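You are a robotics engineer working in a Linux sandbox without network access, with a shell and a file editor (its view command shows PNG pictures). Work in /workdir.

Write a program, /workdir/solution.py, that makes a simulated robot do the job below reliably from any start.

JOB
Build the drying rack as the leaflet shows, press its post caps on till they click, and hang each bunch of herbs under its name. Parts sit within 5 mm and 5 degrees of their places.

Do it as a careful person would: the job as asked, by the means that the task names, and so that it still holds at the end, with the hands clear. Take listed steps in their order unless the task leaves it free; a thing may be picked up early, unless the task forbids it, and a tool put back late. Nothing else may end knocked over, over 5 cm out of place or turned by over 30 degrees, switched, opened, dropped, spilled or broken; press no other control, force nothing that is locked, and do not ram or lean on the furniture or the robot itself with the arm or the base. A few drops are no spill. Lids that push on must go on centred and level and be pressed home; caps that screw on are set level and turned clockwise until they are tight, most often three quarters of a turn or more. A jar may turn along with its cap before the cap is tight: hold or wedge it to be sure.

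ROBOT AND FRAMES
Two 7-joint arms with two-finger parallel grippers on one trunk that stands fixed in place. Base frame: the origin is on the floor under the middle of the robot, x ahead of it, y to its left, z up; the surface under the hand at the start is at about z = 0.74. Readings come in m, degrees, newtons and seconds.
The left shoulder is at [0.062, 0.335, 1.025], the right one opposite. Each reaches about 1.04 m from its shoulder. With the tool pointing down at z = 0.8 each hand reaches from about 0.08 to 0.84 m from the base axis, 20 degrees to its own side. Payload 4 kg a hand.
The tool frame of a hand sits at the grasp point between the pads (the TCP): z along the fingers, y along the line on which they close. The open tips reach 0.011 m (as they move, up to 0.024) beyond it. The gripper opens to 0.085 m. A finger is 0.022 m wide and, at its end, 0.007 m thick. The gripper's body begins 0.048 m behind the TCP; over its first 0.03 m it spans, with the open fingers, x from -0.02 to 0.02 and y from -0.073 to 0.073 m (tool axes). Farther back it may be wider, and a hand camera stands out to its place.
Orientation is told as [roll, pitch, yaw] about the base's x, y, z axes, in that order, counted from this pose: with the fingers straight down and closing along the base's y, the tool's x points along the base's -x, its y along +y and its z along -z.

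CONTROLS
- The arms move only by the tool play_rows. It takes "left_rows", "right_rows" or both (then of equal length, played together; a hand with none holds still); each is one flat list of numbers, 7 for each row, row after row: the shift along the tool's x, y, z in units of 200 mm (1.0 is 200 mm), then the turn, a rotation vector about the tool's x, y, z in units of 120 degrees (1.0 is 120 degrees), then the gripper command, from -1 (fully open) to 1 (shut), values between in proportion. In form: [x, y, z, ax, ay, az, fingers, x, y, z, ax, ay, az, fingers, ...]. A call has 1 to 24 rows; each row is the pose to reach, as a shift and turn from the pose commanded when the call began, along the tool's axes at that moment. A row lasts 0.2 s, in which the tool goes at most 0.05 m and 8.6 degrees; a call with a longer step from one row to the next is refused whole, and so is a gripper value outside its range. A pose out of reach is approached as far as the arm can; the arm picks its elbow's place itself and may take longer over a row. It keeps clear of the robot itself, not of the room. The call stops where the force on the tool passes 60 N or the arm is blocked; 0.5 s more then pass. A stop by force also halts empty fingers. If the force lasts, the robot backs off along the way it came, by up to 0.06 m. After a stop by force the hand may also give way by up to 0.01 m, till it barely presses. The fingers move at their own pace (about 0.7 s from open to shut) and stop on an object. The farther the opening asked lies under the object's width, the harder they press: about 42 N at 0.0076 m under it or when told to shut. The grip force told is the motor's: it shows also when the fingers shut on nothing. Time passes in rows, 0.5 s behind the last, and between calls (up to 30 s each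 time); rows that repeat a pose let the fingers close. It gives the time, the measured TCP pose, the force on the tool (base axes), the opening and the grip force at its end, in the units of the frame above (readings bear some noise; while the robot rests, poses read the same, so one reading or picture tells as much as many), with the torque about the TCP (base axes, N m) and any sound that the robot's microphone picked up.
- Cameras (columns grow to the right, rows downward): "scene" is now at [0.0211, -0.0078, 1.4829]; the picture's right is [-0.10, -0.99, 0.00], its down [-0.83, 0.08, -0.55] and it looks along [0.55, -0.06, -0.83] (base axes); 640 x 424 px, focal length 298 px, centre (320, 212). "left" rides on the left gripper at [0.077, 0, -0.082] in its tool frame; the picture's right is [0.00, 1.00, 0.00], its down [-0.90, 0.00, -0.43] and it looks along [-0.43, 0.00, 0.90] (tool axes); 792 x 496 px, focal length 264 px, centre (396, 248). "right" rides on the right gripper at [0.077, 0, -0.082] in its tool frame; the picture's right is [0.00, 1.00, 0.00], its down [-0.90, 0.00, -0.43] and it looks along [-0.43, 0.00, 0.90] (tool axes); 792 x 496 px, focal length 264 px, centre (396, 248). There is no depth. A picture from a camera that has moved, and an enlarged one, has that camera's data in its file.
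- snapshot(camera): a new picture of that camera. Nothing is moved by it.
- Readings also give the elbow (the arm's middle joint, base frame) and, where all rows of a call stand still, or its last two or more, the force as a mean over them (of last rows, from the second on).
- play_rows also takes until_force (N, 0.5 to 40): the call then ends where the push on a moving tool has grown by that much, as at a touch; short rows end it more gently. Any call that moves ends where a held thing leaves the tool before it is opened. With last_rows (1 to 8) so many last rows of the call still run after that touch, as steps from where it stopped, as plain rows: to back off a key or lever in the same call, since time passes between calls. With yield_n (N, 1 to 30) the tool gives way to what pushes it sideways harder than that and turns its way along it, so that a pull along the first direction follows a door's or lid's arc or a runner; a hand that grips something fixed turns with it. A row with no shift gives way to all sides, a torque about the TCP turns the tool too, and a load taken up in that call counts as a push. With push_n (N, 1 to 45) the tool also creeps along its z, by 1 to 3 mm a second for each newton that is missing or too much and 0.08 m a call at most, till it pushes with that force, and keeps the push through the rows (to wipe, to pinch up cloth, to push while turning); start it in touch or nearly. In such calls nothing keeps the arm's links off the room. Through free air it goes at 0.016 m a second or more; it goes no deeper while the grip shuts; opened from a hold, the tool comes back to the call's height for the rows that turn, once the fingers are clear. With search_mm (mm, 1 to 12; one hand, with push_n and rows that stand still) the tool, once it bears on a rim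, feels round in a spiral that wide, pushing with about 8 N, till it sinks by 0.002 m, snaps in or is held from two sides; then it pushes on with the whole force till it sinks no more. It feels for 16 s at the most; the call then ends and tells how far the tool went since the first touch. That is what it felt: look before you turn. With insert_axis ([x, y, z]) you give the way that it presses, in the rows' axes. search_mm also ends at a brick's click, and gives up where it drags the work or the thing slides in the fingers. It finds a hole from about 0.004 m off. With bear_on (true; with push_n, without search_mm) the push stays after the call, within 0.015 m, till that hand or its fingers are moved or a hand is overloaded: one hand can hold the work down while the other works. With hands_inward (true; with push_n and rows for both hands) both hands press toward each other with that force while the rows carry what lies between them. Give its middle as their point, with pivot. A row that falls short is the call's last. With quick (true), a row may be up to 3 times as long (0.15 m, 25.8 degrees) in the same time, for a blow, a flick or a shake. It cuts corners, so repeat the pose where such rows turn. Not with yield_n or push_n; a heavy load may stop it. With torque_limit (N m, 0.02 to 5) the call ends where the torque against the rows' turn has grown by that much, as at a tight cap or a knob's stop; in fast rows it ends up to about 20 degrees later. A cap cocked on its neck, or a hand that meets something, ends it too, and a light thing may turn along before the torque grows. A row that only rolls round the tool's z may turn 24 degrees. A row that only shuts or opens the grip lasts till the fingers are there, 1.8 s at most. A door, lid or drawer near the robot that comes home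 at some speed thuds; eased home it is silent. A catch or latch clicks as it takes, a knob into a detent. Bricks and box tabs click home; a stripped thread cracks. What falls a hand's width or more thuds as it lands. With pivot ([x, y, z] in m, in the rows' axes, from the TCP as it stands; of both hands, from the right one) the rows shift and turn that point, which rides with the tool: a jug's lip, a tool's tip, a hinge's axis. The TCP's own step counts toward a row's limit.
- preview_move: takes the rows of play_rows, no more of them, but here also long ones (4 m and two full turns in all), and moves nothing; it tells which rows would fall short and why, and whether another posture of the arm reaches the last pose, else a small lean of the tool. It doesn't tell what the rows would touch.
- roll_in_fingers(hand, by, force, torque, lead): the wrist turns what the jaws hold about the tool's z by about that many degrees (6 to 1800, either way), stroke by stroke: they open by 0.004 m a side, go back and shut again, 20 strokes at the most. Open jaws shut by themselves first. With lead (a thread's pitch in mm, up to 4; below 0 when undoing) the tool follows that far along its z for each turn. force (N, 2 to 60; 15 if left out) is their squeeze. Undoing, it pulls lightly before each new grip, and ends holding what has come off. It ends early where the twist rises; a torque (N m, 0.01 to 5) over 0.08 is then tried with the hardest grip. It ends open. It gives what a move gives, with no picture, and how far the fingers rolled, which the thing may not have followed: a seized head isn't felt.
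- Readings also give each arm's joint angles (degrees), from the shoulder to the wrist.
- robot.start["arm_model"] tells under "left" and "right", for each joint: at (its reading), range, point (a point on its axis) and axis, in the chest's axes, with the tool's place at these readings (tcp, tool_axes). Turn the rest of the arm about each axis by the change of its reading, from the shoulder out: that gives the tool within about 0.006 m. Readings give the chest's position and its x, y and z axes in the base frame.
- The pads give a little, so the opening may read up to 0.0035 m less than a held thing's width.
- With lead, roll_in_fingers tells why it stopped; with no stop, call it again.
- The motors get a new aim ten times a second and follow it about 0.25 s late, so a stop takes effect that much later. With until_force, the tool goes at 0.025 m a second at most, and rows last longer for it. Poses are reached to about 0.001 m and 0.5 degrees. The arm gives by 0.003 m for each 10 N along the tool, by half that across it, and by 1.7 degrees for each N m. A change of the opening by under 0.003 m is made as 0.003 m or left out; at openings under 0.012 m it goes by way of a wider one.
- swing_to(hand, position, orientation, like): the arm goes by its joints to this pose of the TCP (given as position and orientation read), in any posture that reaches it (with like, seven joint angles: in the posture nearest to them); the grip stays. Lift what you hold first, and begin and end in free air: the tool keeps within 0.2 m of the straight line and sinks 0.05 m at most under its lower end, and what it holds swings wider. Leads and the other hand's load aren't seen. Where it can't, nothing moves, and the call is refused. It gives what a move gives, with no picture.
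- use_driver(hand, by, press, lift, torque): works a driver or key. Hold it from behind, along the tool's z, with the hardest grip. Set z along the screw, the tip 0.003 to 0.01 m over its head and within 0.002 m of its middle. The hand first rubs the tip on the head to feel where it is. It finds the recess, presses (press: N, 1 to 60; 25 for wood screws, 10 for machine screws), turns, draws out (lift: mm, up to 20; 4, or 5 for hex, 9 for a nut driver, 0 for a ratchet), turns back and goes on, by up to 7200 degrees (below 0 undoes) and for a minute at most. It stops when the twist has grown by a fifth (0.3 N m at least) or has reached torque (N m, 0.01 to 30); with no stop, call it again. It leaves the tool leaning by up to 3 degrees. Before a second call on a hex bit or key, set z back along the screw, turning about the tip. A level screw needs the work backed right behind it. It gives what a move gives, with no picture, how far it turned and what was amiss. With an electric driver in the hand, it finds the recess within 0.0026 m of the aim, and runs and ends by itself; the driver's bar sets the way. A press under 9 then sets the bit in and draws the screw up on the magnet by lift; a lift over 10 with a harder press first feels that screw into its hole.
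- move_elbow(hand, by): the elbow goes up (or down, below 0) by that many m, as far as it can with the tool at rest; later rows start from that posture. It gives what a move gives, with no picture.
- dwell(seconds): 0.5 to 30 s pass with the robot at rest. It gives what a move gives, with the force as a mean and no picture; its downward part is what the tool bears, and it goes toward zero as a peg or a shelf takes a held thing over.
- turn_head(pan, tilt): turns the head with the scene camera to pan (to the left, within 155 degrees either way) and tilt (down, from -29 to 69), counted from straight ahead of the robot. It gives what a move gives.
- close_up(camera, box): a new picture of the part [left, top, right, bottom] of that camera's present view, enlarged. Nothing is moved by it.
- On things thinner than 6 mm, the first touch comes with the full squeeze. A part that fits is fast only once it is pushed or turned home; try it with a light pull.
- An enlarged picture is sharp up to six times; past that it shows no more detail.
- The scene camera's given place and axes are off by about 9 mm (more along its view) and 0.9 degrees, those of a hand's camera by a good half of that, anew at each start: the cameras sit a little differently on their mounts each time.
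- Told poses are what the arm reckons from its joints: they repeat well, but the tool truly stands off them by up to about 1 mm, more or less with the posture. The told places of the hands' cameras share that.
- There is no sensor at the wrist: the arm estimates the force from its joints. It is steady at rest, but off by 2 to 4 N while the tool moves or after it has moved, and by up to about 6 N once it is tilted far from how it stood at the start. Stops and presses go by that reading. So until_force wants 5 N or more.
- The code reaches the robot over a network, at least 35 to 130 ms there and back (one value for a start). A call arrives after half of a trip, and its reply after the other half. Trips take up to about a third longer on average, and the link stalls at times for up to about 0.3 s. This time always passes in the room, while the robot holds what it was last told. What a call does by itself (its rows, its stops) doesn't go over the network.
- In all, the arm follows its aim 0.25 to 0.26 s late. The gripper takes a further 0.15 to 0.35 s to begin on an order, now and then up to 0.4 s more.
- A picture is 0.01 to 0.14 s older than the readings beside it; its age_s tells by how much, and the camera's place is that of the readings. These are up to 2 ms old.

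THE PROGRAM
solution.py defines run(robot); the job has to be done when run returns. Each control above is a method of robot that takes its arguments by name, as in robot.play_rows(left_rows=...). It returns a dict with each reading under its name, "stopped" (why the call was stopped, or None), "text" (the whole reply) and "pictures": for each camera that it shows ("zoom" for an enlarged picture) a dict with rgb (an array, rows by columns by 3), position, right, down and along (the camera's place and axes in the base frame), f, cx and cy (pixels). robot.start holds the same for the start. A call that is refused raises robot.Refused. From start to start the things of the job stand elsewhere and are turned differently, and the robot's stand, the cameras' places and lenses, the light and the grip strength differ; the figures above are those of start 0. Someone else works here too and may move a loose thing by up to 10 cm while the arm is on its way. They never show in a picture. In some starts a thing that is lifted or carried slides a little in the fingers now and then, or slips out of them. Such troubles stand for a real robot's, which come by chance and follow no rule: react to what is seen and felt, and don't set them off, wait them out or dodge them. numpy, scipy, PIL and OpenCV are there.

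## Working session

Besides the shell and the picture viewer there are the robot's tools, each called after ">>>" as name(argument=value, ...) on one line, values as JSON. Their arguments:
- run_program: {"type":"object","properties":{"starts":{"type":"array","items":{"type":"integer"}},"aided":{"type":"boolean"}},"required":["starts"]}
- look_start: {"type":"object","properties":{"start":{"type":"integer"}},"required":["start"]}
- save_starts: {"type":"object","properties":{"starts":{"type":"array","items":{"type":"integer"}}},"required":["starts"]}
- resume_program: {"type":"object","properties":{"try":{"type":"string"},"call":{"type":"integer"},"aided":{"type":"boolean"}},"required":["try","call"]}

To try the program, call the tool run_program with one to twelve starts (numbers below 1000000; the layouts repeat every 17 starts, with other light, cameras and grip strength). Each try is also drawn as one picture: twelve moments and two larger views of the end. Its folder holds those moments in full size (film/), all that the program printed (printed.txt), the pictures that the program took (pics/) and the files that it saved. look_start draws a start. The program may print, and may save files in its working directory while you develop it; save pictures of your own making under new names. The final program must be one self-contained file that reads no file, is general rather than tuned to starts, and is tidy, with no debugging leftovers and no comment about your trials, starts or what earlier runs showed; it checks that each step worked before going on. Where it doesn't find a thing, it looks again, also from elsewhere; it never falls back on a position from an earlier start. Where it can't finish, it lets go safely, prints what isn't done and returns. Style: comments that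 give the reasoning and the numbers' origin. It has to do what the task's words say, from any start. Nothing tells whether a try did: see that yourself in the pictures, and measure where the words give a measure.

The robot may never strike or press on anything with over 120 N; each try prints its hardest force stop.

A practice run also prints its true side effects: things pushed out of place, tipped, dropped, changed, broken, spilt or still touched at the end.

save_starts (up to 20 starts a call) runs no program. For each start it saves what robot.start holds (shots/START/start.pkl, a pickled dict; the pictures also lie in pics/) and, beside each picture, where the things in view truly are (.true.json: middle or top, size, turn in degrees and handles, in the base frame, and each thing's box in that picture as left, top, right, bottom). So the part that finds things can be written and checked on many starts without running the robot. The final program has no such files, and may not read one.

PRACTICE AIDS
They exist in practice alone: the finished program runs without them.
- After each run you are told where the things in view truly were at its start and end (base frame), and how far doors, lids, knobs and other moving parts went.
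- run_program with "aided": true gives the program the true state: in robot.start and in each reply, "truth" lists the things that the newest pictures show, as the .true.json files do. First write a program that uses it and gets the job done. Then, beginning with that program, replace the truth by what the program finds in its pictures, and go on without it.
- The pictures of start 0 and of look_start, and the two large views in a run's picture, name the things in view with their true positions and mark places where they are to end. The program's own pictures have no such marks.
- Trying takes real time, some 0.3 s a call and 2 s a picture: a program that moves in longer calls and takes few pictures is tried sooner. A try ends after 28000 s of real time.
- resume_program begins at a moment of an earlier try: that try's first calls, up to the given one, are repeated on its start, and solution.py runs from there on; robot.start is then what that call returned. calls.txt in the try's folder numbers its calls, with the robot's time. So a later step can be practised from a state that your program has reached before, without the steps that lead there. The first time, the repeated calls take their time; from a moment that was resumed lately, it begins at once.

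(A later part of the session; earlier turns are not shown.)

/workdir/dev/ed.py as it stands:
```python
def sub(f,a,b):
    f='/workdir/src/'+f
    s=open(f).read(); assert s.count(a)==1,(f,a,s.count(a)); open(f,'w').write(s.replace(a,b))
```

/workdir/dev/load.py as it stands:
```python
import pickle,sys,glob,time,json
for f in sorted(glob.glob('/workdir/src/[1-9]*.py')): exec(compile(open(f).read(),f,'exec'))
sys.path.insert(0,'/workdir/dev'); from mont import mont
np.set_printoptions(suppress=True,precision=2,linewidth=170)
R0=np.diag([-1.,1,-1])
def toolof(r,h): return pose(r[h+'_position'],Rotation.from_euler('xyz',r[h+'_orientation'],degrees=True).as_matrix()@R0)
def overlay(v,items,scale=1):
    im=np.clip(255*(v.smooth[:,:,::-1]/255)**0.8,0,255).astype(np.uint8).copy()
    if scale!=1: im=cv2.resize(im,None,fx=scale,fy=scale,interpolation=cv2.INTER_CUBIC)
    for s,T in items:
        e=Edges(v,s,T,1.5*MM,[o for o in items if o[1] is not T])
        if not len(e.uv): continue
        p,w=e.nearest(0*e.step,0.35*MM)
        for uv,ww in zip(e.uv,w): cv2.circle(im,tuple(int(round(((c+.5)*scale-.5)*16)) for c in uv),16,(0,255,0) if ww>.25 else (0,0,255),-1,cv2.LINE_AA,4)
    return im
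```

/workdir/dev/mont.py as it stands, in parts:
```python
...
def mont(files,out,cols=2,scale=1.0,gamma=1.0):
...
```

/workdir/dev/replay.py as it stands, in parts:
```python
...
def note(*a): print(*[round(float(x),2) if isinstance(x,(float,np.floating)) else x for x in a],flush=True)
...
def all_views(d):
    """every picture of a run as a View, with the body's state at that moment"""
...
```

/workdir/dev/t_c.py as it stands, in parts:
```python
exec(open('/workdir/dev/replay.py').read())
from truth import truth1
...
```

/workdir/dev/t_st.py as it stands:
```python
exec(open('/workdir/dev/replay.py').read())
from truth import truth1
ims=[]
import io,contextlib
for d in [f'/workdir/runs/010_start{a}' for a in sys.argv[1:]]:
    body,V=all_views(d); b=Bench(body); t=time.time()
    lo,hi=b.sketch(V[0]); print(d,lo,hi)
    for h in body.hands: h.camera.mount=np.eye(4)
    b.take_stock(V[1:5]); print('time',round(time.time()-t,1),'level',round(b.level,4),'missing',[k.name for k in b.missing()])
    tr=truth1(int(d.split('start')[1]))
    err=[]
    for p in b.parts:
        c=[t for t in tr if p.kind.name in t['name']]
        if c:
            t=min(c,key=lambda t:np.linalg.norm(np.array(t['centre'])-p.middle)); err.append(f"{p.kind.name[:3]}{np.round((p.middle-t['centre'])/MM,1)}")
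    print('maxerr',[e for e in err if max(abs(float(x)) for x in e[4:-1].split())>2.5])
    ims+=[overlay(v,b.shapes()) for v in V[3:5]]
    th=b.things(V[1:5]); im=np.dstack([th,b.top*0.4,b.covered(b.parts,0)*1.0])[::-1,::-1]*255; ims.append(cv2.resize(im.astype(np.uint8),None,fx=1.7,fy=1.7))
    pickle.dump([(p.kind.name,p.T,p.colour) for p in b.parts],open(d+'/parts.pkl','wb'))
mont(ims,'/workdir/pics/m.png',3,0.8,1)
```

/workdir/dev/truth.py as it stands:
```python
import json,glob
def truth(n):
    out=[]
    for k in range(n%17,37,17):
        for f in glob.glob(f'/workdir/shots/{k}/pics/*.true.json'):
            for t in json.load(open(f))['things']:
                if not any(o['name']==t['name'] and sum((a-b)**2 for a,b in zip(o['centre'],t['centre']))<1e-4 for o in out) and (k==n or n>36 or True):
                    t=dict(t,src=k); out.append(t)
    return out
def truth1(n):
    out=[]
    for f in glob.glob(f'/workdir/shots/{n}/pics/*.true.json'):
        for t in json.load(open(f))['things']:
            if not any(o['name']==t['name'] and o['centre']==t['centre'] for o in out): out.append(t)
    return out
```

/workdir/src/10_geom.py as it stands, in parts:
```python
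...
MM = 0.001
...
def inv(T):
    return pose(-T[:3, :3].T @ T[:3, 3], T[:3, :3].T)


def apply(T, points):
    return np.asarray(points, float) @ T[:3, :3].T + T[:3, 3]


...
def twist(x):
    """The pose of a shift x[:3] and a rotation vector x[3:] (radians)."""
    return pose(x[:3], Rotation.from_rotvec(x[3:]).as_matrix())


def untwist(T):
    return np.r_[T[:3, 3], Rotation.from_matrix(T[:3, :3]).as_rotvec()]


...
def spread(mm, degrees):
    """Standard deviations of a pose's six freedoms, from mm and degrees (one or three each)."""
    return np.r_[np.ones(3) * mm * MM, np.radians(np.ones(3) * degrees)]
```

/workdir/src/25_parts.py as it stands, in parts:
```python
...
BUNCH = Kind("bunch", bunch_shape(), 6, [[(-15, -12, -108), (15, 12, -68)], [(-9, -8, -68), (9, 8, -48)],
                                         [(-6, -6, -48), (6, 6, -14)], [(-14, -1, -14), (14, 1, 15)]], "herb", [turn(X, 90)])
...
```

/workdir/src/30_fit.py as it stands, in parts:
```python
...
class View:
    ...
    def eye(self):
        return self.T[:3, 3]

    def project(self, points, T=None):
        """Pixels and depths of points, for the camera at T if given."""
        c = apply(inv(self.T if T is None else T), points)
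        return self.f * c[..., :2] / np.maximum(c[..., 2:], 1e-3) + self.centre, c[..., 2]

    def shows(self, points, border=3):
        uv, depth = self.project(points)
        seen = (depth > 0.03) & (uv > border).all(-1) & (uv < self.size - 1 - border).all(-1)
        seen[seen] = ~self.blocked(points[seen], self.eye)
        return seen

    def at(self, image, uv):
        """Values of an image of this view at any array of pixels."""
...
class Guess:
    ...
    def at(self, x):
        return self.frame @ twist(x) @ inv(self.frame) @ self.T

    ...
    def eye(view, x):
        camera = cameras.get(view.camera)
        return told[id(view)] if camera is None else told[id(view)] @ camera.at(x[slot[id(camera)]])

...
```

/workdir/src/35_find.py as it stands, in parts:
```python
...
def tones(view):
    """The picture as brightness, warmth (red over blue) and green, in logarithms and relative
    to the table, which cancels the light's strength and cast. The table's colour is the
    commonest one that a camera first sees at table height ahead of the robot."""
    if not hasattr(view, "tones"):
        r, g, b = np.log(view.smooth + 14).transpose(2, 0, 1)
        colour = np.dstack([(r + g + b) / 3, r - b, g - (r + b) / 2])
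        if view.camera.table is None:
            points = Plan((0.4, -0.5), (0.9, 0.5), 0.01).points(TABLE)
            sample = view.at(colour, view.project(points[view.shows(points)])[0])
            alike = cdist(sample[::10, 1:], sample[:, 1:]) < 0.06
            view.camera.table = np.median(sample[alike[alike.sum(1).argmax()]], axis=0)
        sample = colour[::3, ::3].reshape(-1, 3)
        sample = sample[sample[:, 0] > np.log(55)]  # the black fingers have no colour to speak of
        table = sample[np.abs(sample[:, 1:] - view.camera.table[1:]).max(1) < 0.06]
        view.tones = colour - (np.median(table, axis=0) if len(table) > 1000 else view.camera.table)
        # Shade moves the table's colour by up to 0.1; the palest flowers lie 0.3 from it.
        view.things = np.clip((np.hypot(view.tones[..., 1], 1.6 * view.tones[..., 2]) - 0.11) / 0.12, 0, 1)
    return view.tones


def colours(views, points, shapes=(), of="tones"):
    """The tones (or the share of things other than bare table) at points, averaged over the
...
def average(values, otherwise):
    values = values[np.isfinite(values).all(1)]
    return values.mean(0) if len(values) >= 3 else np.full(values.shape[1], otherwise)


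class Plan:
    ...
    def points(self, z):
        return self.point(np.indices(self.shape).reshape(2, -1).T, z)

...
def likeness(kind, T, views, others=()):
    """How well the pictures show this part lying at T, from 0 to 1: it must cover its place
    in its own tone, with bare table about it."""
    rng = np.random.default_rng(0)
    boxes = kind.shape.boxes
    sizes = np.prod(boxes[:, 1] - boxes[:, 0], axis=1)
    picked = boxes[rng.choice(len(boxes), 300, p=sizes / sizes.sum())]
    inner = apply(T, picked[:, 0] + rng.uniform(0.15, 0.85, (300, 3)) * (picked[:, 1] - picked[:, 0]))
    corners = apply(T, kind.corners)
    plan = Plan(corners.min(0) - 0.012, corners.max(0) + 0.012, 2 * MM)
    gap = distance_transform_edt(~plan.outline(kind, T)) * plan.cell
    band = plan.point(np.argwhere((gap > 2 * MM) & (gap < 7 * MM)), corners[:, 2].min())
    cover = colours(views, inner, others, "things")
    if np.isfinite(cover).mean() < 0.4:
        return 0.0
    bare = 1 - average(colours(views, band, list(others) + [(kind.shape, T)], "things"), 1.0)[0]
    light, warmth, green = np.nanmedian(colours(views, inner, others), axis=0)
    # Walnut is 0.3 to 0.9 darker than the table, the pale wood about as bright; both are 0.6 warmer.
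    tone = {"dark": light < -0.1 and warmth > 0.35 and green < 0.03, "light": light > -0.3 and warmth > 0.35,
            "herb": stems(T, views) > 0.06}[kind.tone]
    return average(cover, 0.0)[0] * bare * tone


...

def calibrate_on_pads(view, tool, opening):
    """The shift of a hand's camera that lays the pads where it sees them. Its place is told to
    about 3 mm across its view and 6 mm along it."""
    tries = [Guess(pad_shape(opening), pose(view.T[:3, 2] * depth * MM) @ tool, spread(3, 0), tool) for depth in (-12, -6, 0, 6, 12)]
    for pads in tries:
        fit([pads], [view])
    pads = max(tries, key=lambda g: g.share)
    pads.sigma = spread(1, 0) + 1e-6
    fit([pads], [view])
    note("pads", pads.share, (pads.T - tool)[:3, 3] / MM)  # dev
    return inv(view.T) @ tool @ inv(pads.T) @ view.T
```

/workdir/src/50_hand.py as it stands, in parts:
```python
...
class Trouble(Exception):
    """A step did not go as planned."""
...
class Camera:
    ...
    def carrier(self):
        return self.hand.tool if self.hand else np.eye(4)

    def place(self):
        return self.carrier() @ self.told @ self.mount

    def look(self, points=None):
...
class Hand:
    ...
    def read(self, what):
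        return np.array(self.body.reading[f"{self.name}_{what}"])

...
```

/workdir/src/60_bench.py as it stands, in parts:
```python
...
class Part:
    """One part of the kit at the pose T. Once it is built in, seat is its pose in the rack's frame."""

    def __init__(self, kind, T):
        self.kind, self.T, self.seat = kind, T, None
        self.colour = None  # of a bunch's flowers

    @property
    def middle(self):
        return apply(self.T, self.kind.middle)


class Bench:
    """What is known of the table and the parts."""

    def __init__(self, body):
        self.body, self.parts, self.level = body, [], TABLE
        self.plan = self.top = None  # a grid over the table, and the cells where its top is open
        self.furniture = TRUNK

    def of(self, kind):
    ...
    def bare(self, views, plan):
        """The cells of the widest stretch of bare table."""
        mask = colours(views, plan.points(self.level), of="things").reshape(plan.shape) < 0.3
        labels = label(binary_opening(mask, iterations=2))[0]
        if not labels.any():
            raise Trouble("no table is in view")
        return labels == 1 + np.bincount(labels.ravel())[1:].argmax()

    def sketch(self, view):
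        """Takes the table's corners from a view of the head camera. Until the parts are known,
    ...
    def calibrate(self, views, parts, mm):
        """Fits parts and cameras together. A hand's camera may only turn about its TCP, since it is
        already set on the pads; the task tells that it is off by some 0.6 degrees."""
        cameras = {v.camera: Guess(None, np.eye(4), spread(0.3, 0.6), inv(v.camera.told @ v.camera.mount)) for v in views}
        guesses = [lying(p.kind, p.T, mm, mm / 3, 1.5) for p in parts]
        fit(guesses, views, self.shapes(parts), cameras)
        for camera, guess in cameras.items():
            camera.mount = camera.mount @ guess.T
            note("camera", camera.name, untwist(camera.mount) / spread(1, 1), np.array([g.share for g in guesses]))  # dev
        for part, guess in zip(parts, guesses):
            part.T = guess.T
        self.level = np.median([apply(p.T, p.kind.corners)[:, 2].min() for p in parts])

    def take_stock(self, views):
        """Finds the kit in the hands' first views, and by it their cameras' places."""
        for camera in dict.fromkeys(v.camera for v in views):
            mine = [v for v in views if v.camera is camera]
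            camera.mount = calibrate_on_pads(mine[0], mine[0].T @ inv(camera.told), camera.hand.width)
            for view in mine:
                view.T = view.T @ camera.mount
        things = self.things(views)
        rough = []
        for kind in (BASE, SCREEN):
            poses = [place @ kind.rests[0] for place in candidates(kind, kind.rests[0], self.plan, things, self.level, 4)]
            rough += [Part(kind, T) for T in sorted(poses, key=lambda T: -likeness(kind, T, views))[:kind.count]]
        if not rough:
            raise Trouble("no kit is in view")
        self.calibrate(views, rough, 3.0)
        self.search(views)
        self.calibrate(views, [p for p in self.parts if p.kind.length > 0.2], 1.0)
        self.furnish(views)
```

View /workdir/pics/m.png

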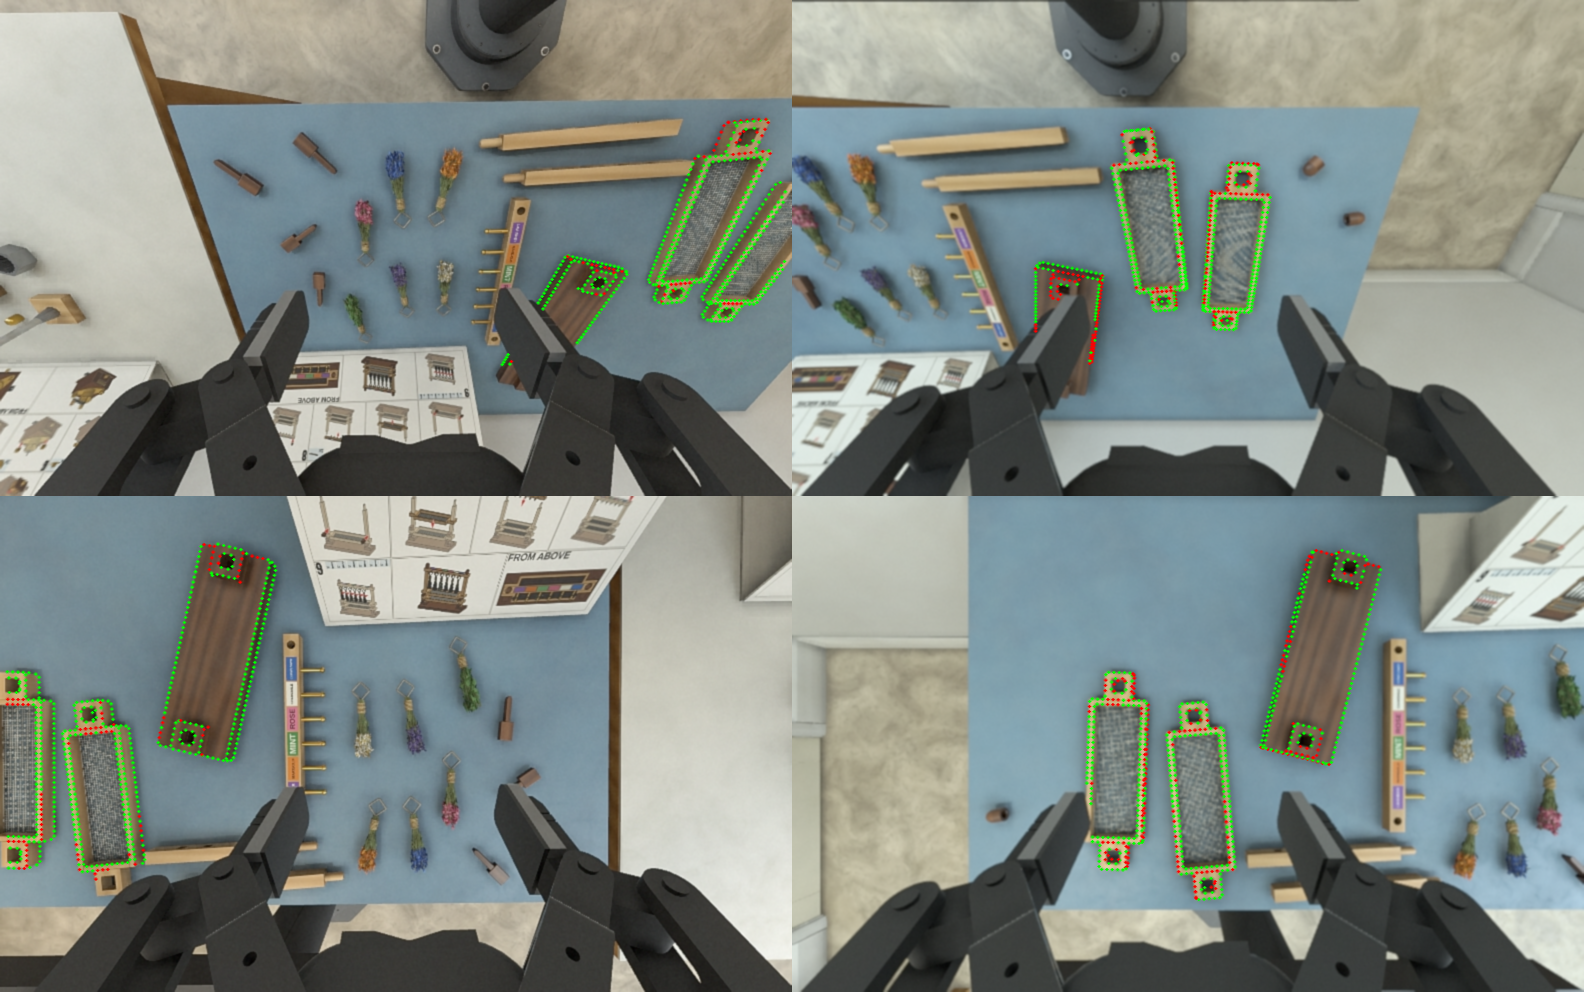

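```bash
cd /workdir/dev && python3 - <<'EOF'
from ed import sub
sub('35_find.py','''def calibrate_on_pads(''','''def reconcile(views, points):
    """For each hand's camera, the turn about its TCP that makes the views agree best on where
    among these points things lie. It is rough, but unlike edges it has no false rests."""
    cameras = list(dict.fromkeys(v.camera for v in views))
    seen = np.array([v.shows(points, 10) for v in views])
    blurred = [cv2.GaussianBlur(v.things, (0, 0), 2.5) for v in views]

    def turns(x):
        return {c: inv(c.on_tool) @ twist(np.r_[0, 0, 0, r]) @ c.on_tool for c, r in zip(cameras, x.reshape(-1, 3))}

    def mismatch(x):
        maps = np.array([v.at(b, v.project(points, v.T @ turns(x)[v.camera])[0]) for v, b in zip(views, blurred)])
        return (maps - (maps * seen).sum(0) / np.maximum(seen.sum(0), 1))[seen]

    x, step = np.zeros(3 * len(cameras)), np.radians(0.2)
    for _ in range(8):
        J = np.array([mismatch(x + e) - mismatch(x - e) for e in step * np.eye(len(x))]).T / (2 * step)
        x -= np.linalg.lstsq(J, mismatch(x), rcond=None)[0]
    return turns(x)


def calibrate_on_pads(''')
sub('50_hand.py','''    def place(self):
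        return self.carrier() @ self.told @ self.mount
''','''    @property
    def on_tool(self):
        return self.told @ self.mount

    def place(self):
        return self.carrier() @ self.on_tool

    def correct(self, change, views):
        self.mount = self.mount @ change
        for view in views:
            if view.camera is self:
                view.T = view.T @ change
''')
sub('60_bench.py','''        for camera in dict.fromkeys(v.camera for v in views):
            mine = [v for v in views if v.camera is camera]
            camera.mount = calibrate_on_pads(mine[0], mine[0].T @ inv(camera.told), camera.hand.width)
            for view in mine:
                view.T = view.T @ camera.mount
        things = self.things(views)
''','''        for camera, view in {v.camera: v for v in reversed(views)}.items():
            camera.correct(calibrate_on_pads(view, view.T @ inv(camera.on_tool), camera.hand.width), views)
        for view in views:
            tones(view)
        for camera, change in reconcile(views, self.plan.points(self.level + 8 * MM)[::3]).items():
            camera.correct(change, views)
            note("rough", camera.name, untwist(camera.mount) / spread(1, 1))  # dev
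        things = self.things(views)
''')
sub('60_bench.py','spread(0.3, 0.6), inv(v.camera.told @ v.camera.mount))','spread(0.3, 0.25), inv(v.camera.on_tool))')
sub('60_bench.py','''since it is
        already set on the pads; the task tells that it is off by some 0.6 degrees."""''','''since it is
        already set on the pads."""''')
sub('60_bench.py','''        """The cells of the widest stretch of bare table."""''','''        """The cells in wide stretches (50 cm2) of bare table."""''')
sub('60_bench.py','''        if not labels.any():
            raise Trouble("no table is in view")
        return labels == 1 + np.bincount(labels.ravel())[1:].argmax()''','''        mask = (labels > 0) & (np.bincount(labels.ravel())[labels] * plan.cell ** 2 > 0.005)
        if not mask.any():
            raise Trouble("no table is in view")
        return mask''')
EOF
(python3 t_st.py 12 9 7 > /tmp/a.txt; cp ../pics/m.png ../pics/m0.png ) & sleep 2; python3 t_st.py 10 1 13 > /tmp/b.txt; wait; cat /tmp/a.txt /tmp/b.txt | grep -E '^(/w|rough|camera|time|maxerr|screen|post)'
```

```text
/workdir/runs/010_start12 [ 0.44 -0.49  0.  ] [1.12 0.69 0.  ]
rough right [ 5.9  -0.79  0.3   0.05  0.36  0.06]
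rough left [-0.36 -4.21  2.47  0.02  0.19  0.1 ]
camera right [ 6.18 -1.38  1.03 -0.04  0.36  0.02] [0.84 0.84 0.8 ]
camera left [-0.31 -4.55  1.85 -0.04  0.12  0.06] [0.84 0.84 0.8 ]
screen [0.55 0.54 0.31 0.  ]
post [0.75 0.7  0.34 0.  ]
camera right [ 6.53 -1.64  1.47 -0.07  0.34  0.03] [0.84 0.84 0.81 0.84 0.79 0.86]
camera left [-0.49 -4.88  1.3  -0.09  0.15  0.12] [0.84 0.84 0.81 0.84 0.79 0.86]
time 12.7 level 0.7407 missing []
maxerr []
/workdir/runs/010_start9 [ 0.3  -0.58  0.  ] [1.   0.64 0.  ]
rough right [-3.2  -0.22 -6.59  0.12  0.31 -0.38]
rough left [ -1.22   4.92 -11.87   0.66  -0.03  -0.03]
camera right [-2.88 -0.21 -6.94  0.19  0.26 -0.36] [0.69 0.73 0.69]
camera left [ -0.92   4.66 -11.78   0.67  -0.03  -0.07] [0.69 0.73 0.69]
screen [0.52 0.43 0.   0.  ]
post [0.56 0.56 0.27 0.  ]
camera right [-2.71 -0.18 -6.94  0.21  0.25 -0.36] [0.69 0.73 0.74 0.59 0.79]
camera left [ -0.46   4.48 -11.78   0.67  -0.1   -0.06] [0.69 0.73 0.74 0.59 0.79]
time 12.4 level 0.7396 missing ['screen']
maxerr ['bun[ 2.9 -1.4 -1. ]']
/workdir/runs/010_start7 [ 0.38 -0.56  0.  ] [1.04 0.6  0.  ]
rough right [ 1.89  2.82 -1.38  0.05 -0.42  0.03]
rough left [-1.83  3.31  7.23  0.24  0.02  0.47]
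camera right [ 2.18  2.77 -0.64  0.02 -0.43  0.04] [0.81 0.77 0.7 ]
camera left [-1.87  3.24  6.72  0.15 -0.05  0.49] [0.81 0.77 0.7 ]
screen [0.61 0.54 0.   0.  ]
post [0.66 0.53 0.31 0.  ]
camera right [ 2.36  2.73 -0.46  0.01 -0.44  0.03] [0.81 0.77 0.7  0.82 0.72 0.72]
camera left [-2.01  3.39  6.56  0.16 -0.03  0.49] [0.81 0.77 0.7  0.82 0.72 0.72]
time 14.2 level 0.7408 missing []
maxerr []
/workdir/runs/010_start10 [ 0.3  -0.66  0.  ] [1.   0.55 0.  ]
rough right [-0.94 -0.09 -5.3  -1.07  0.1   0.6 ]
rough left [ 2.29  1.33 -2.56  0.06 -0.06  0.1 ]
camera right [-1.2   0.64 -4.59 -0.98  0.37  0.67] [0.65 0.75 0.67]
camera left [ 2.3   1.21 -3.05 -0.02 -0.03  0.21] [0.65 0.75 0.67]
screen [0.53 0.51 0.   0.  ]
post [0.59 0.54 0.51 0.3 ]
camera right [-1.7   1.5  -4.05 -0.89  0.38  0.68] [0.66 0.69 0.74 0.71 0.65 0.74]
camera left [ 2.59  1.29 -3.44  0.   -0.08  0.15] [0.66 0.69 0.74 0.71 0.65 0.74]
time 13.6 level 0.7407 missing []
maxerr ['bun[ 2.6 -2.  -0.7]']
/workdir/runs/010_start1 [ 0.27 -0.65  0.  ] [0.95 0.53 0.  ]
rough right [  4.25   4.87 -10.29  -0.13   0.22  -0.07]
rough left [ 4.   -3.82 -8.98 -0.34  0.08  0.24]
camera right [  4.25   4.94 -10.42  -0.13   0.22  -0.09] [0.76 0.83 0.82]
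camera left [ 4.17 -3.97 -8.79 -0.37  0.04  0.24] [0.76 0.83 0.82]
screen [0.66 0.61 0.   0.  ]
post [0.73 0.72 0.36 0.  ]
camera right [  4.07   4.92 -10.56  -0.12   0.23  -0.1 ] [0.77 0.83 0.82 0.87 0.79 0.82]
camera left [ 4.18 -3.89 -8.66 -0.36  0.03  0.2 ] [0.77 0.83 0.82 0.87 0.79 0.82]
time 14.0 level 0.7402 missing []
maxerr []
/workdir/runs/010_start13 [ 0.41 -0.53  0.  ] [1.11 0.66 0.  ]
rough right [ -3.4    2.92 -14.88   0.69  -0.45   0.06]
rough left [-5.61 -0.22  3.68  0.66 -0.15 -0.16]
camera right [ -3.38   2.36 -15.09   0.61  -0.45   0.14] [0.84 0.8  0.9 ]
camera left [-5.65 -0.41  3.91  0.58 -0.19 -0.17] [0.84 0.8  0.9 ]
screen [0.74 0.64 0.  ]
post [0.7  0.58 0.35 0.  ]
camera right [ -3.54   2.16 -15.31   0.59  -0.44   0.13] [0.85 0.8  0.9  0.82 0.79 0.86]
camera left [-5.93 -0.59  4.16  0.54 -0.16 -0.18] [0.85 0.8  0.9  0.82 0.79 0.86]
time 12.6 level 0.7405 missing []
maxerr ['bun[ 2.7 -1.  -0.2]', 'bun[ 3.1 -1.2  0.8]']
```

```bash
cd /workdir/dev && cat > t_l.py <<'EOF'
exec(open('/workdir/dev/replay.py').read())
import inspect
src=open('/workdir/src/35_find.py').read().replace("    return average(cover, 0.0)[0] * bare * tone","    LK.append((kind.name,average(cover,0.0)[0],bare,light,warmth,green,np.isfinite(cover).mean(),apply(T,kind.middle)))\n    return average(cover, 0.0)[0] * bare * tone")
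LK=[]; exec(src)
note=lambda *a:None
for a in sys.argv[1:]:
    body,V=all_views(f'/workdir/runs/010_start{a}'); b=Bench(body); b.sketch(V[0]); b.take_stock(V[1:5])
    for l in LK[6:]:
        if l[0] in('screen','post','rail'): print(l[0],np.array(l[1:-1]),l[-1][:2])
    LK.clear()
    mont([np.dstack([v.things]*3)*255 for v in V[3:5]],'/workdir/pics/m.png',2,1,1)
EOF
python3 t_l.py 9
```

```text
screen [ 0.42  0.93 -0.15  0.1  -0.    1.  ] [0.37 0.02]
screen [ 1.    0.4  -0.41  0.79 -0.08  1.  ] [0.7  0.06]
screen [1.   0.5  0.09 0.78 0.03 1.  ] [0.48 0.36]
screen [1.   0.6  0.09 0.79 0.03 1.  ] [0.47 0.24]
screen [ 0.44  0.93 -0.14  0.12 -0.    1.  ] [0.37 0.02]
screen [ 0.51  0.94 -0.04  0.25 -0.01  1.  ] [0.5  0.01]
rail [ 0.99  0.78  0.17  0.55 -0.04  1.  ] [0.48 0.01]
rail [ 0.35  0.43 -0.21  0.1  -0.01  1.  ] [0.49 0.01]
rail [ 0.99  0.78  0.17  0.55 -0.04  1.  ] [0.48 0.01]
rail [ 0.34  0.43 -0.2   0.09 -0.01  1.  ] [0.49 0.01]
rail [0.95 0.94 0.18 0.83 0.04 1.  ] [0.41 0.  ]
rail [ 0.05  0.61 -0.17  0.01 -0.01  1.  ] [ 0.4 -0. ]
post [1.   0.64 0.16 0.79 0.03 1.  ] [0.34 0.03]
post [1.   0.61 0.16 0.8  0.03 1.  ] [0.34 0.03]
post [1.   0.71 0.19 0.82 0.04 1.  ] [0.39 0.01]
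post [1.   0.63 0.19 0.83 0.04 1.  ] [0.39 0.01]
post [ 0.44  0.88 -0.07  0.09  0.    1.  ] [ 0.48 -0.26]
post [ 0.47  0.83 -0.08  0.07  0.    1.  ] [ 0.48 -0.26]
post [ 0.8   0.5  -0.    0.65  0.01  1.  ] [0.47 0.4 ]
post [ 0.81  0.5  -0.02  0.64  0.01  1.  ] [0.46 0.4 ]
```

View /workdir/pics/m.png

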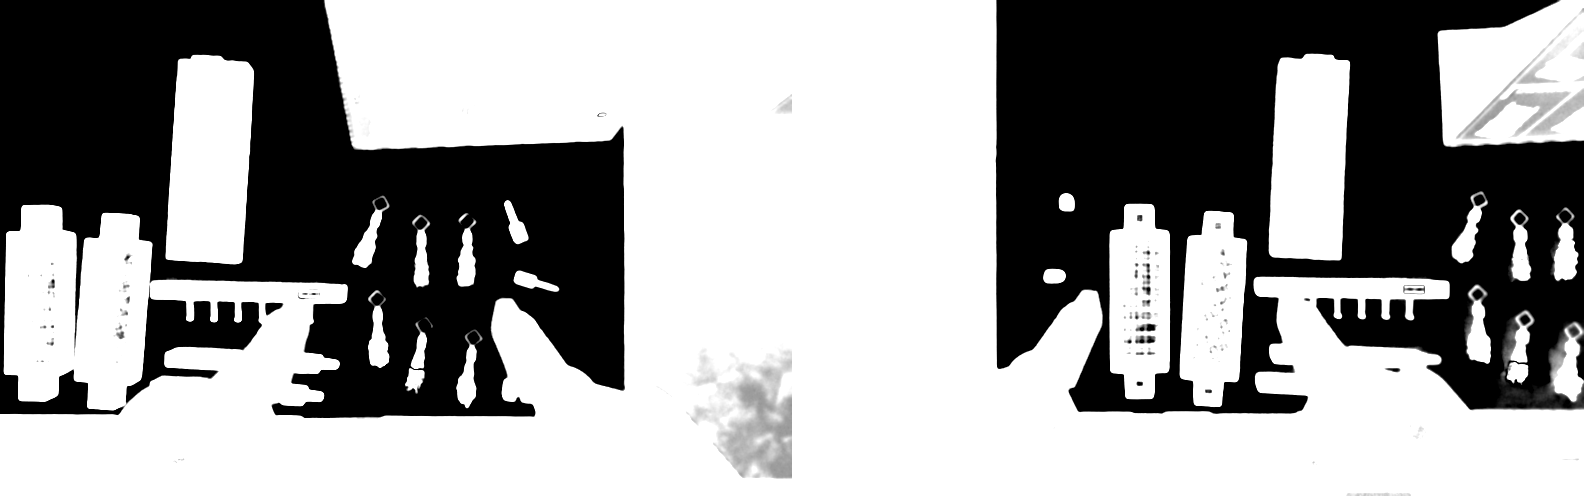

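```bash
cd /workdir/dev && python3 - <<'EOF'
from ed import sub
sub('35_find.py','''    sizes = np.prod(boxes[:, 1] - boxes[:, 0], axis=1)
''','''    sizes = np.cbrt(np.prod(boxes[:, 1] - boxes[:, 0], axis=1))  # so that pegs and tenons have a say
''')
sub('35_find.py','''(gap > 2 * MM) & (gap < 7 * MM)''','''(gap > 3 * MM) & (gap < 8 * MM)''')
sub('35_find.py','''    bare = 1 - average(colours(views, band, list(others) + [(kind.shape, T)], "things"), 1.0)[0]
''','''    about = colours(views, band, list(others) + [(kind.shape, T)], "things" if kind is BUNCH else "wood")
    bare = 1 - average(about, 1.0)[0]
''')
sub('35_find.py','''/ 0.12, 0, 1)
''','''/ 0.12, 0, 1)
        view.wood = np.clip((view.tones[..., 1] - 0.25) / 0.2, 0, 1)  # wood is 0.6 to 0.8 warmer
''')
sub('35_find.py','''    # Walnut is 0.3 to 0.9 darker than the table, the pale wood about as bright; both are 0.6 warmer.''','''    # Walnut is 0.3 to 0.9 darker than the table, the pale wood about as bright.''')
EOF
(python3 t_st.py 12 9 7 > /tmp/a.txt; cp ../pics/m.png ../pics/m0.png ) & sleep 2; python3 t_st.py 10 1 13 > /tmp/b.txt; wait; cat /tmp/a.txt /tmp/b.txt | grep -vE '^(rough|camera|pads|/w)' | tr '\n' ' ' | sed 's/base/\nbase/g'
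python3 - <<'EOF'
import pickle,glob,numpy as np,sys
sys.path.insert(0,'.'); from truth import truth1
np.set_printoptions(suppress=True,precision=2,linewidth=200)
R={}
for n in (12,9,7,10,1,13):
    P=pickle.load(open(f'/workdir/runs/010_start{n}/parts.pkl','rb')); tr=[t for t in truth1(n) if 'bunch' in t['name']]
    for k,T,c in P:
        if k=='bunch':
            m=T[:3,3]-0.047*T[:3,2]; t=min(tr,key=lambda t:np.linalg.norm(m-t['centre']))
            if np.linalg.norm(m-t['centre'])<0.01: R.setdefault(t['name'],[]).append(c)
print()
for k,v in R.items(): print(k,*v)
EOF
```

```text
base [0.81 0.44 0.37] screen [0.78 0.62 0.   0.  ] rail [0.85 0.85 0.19] post [0.85 0.83 0.42 0.  ] bunch [0.81 0.78 0.77 0.77 0.76 0.66 0.   0.  ] key [0.96 0.94 0.89 0.89 0.   0.  ] cap [0.94 0.9  0.   0.  ] time 13.8 level 0.7407 missing [] maxerr [] 
base [0.85 0.47 0.46] screen [0.71 0.58 0.33 0.  ] rail [0.78 0.78 0.19] post [0.68 0.66 0.62 0.  ] bunch [0.77 0.76 0.76 0.71 0.7  0.7  0.   0.  ] key [0.93 0.92 0.9  0.88 0.   0.  ] cap [0.99 0.77 0.   0.  ] time 16.1 level 0.7395 missing [] maxerr ['pos[ 232.7 -618.8    0.1]', 'bun[ 2.9 -1.4 -0.9]'] 
base [0.82 0.41 0.39] screen [0.77 0.66 0.   0.  ] rail [0.83 0.83 0.  ] post [0.75 0.66 0.4  0.38] bunch [0.8  0.8  0.79 0.78 0.74 0.72 0.   0.  ] key [0.93 0.88 0.83 0.82 0.   0.  ] cap [0.84 0.81 0.   0.  ] time 17.1 level 0.7408 missing [] maxerr [] 
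base [0.82 0.44 0.42] screen [0.74 0.63 0.36 0.  ] rail [0.79 0.78 0.19] post [0.7  0.68 0.54 0.42] bunch [0.7  0.67 0.66 0.64 0.63 0.61 0.   0.  ] key [0.86 0.74 0.7  0.57 0.   0.  ] cap [0.92 0.86 0.   0.  ] time 15.5 level 0.7407 missing [] maxerr ['bun[ 2.6 -2.  -0.7]'] 
base [0.88 0.43 0.4 ] screen [0.8  0.71 0.   0.  ] rail [0.82 0.82 0.2 ] post [0.85 0.83 0.38 0.  ] bunch [0.83 0.82 0.81 0.8  0.79 0.73 0.   0.  ] key [0.93 0.88 0.88 0.86 0.   0.  ] cap [0.96 0.95 0.   0.  ] time 14.9 level 0.7402 missing [] maxerr [] 
base [0.82 0.45 0.43] screen [0.83 0.8  0.  ] rail [0.84 0.34 0.  ] post [0.74 0.71 0.37 0.35] bunch [0.8  0.76 0.76 0.75 0.74 0.73 0.   0.  ] key [0.94 0.91 0.91 0.87 0.   0.  ] cap [0.99 0.92 0.   0.  ] time 15.7 level 0.7405 missing [] maxerr ['bun[ 2.7 -1.  -0.2]', 'bun[ 3.1 -1.2  0.8]'] 
rose bunch [-0.19  0.66 -0.33] [-0.22  0.66 -0.33] [-0.2   0.66 -0.33] [-0.33  0.63 -0.32] [-0.3   0.6  -0.29] [-0.27  0.68 -0.33]
marigold bunch [-0.35  1.27  0.03] [-0.32  1.36  0.06] [-0.34  1.26  0.02] [-0.41  1.23  0.02] [-0.38  1.28  0.02] [-0.45  1.3   0.03]
lavender bunch [-0.47  0.08 -0.21] [-0.38  0.1  -0.21] [-0.4   0.08 -0.2 ] [-0.48  0.06 -0.19] [-0.43  0.07 -0.2 ] [-0.47  0.08 -0.19]
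cornflower bunch [-0.41 -0.29 -0.12] [-0.38 -0.32 -0.12] [-0.4  -0.31 -0.12] [-0.48 -0.3  -0.12] [-0.5  -0.3  -0.12] [-0.45 -0.29 -0.12]
chamomile bunch [0.08 0.51 0.03] [0.22 0.51 0.02] [0.1  0.5  0.02] [-0.04  0.48  0.02] [0.08 0.5  0.02] [-0.03  0.51  0.02]
mint bunch [-0.7   0.42  0.25] [-0.55  0.47  0.27] [-0.66  0.44  0.26] [-0.72  0.45  0.25] [-0.68  0.45  0.27] [-0.66  0.45  0.26]
```

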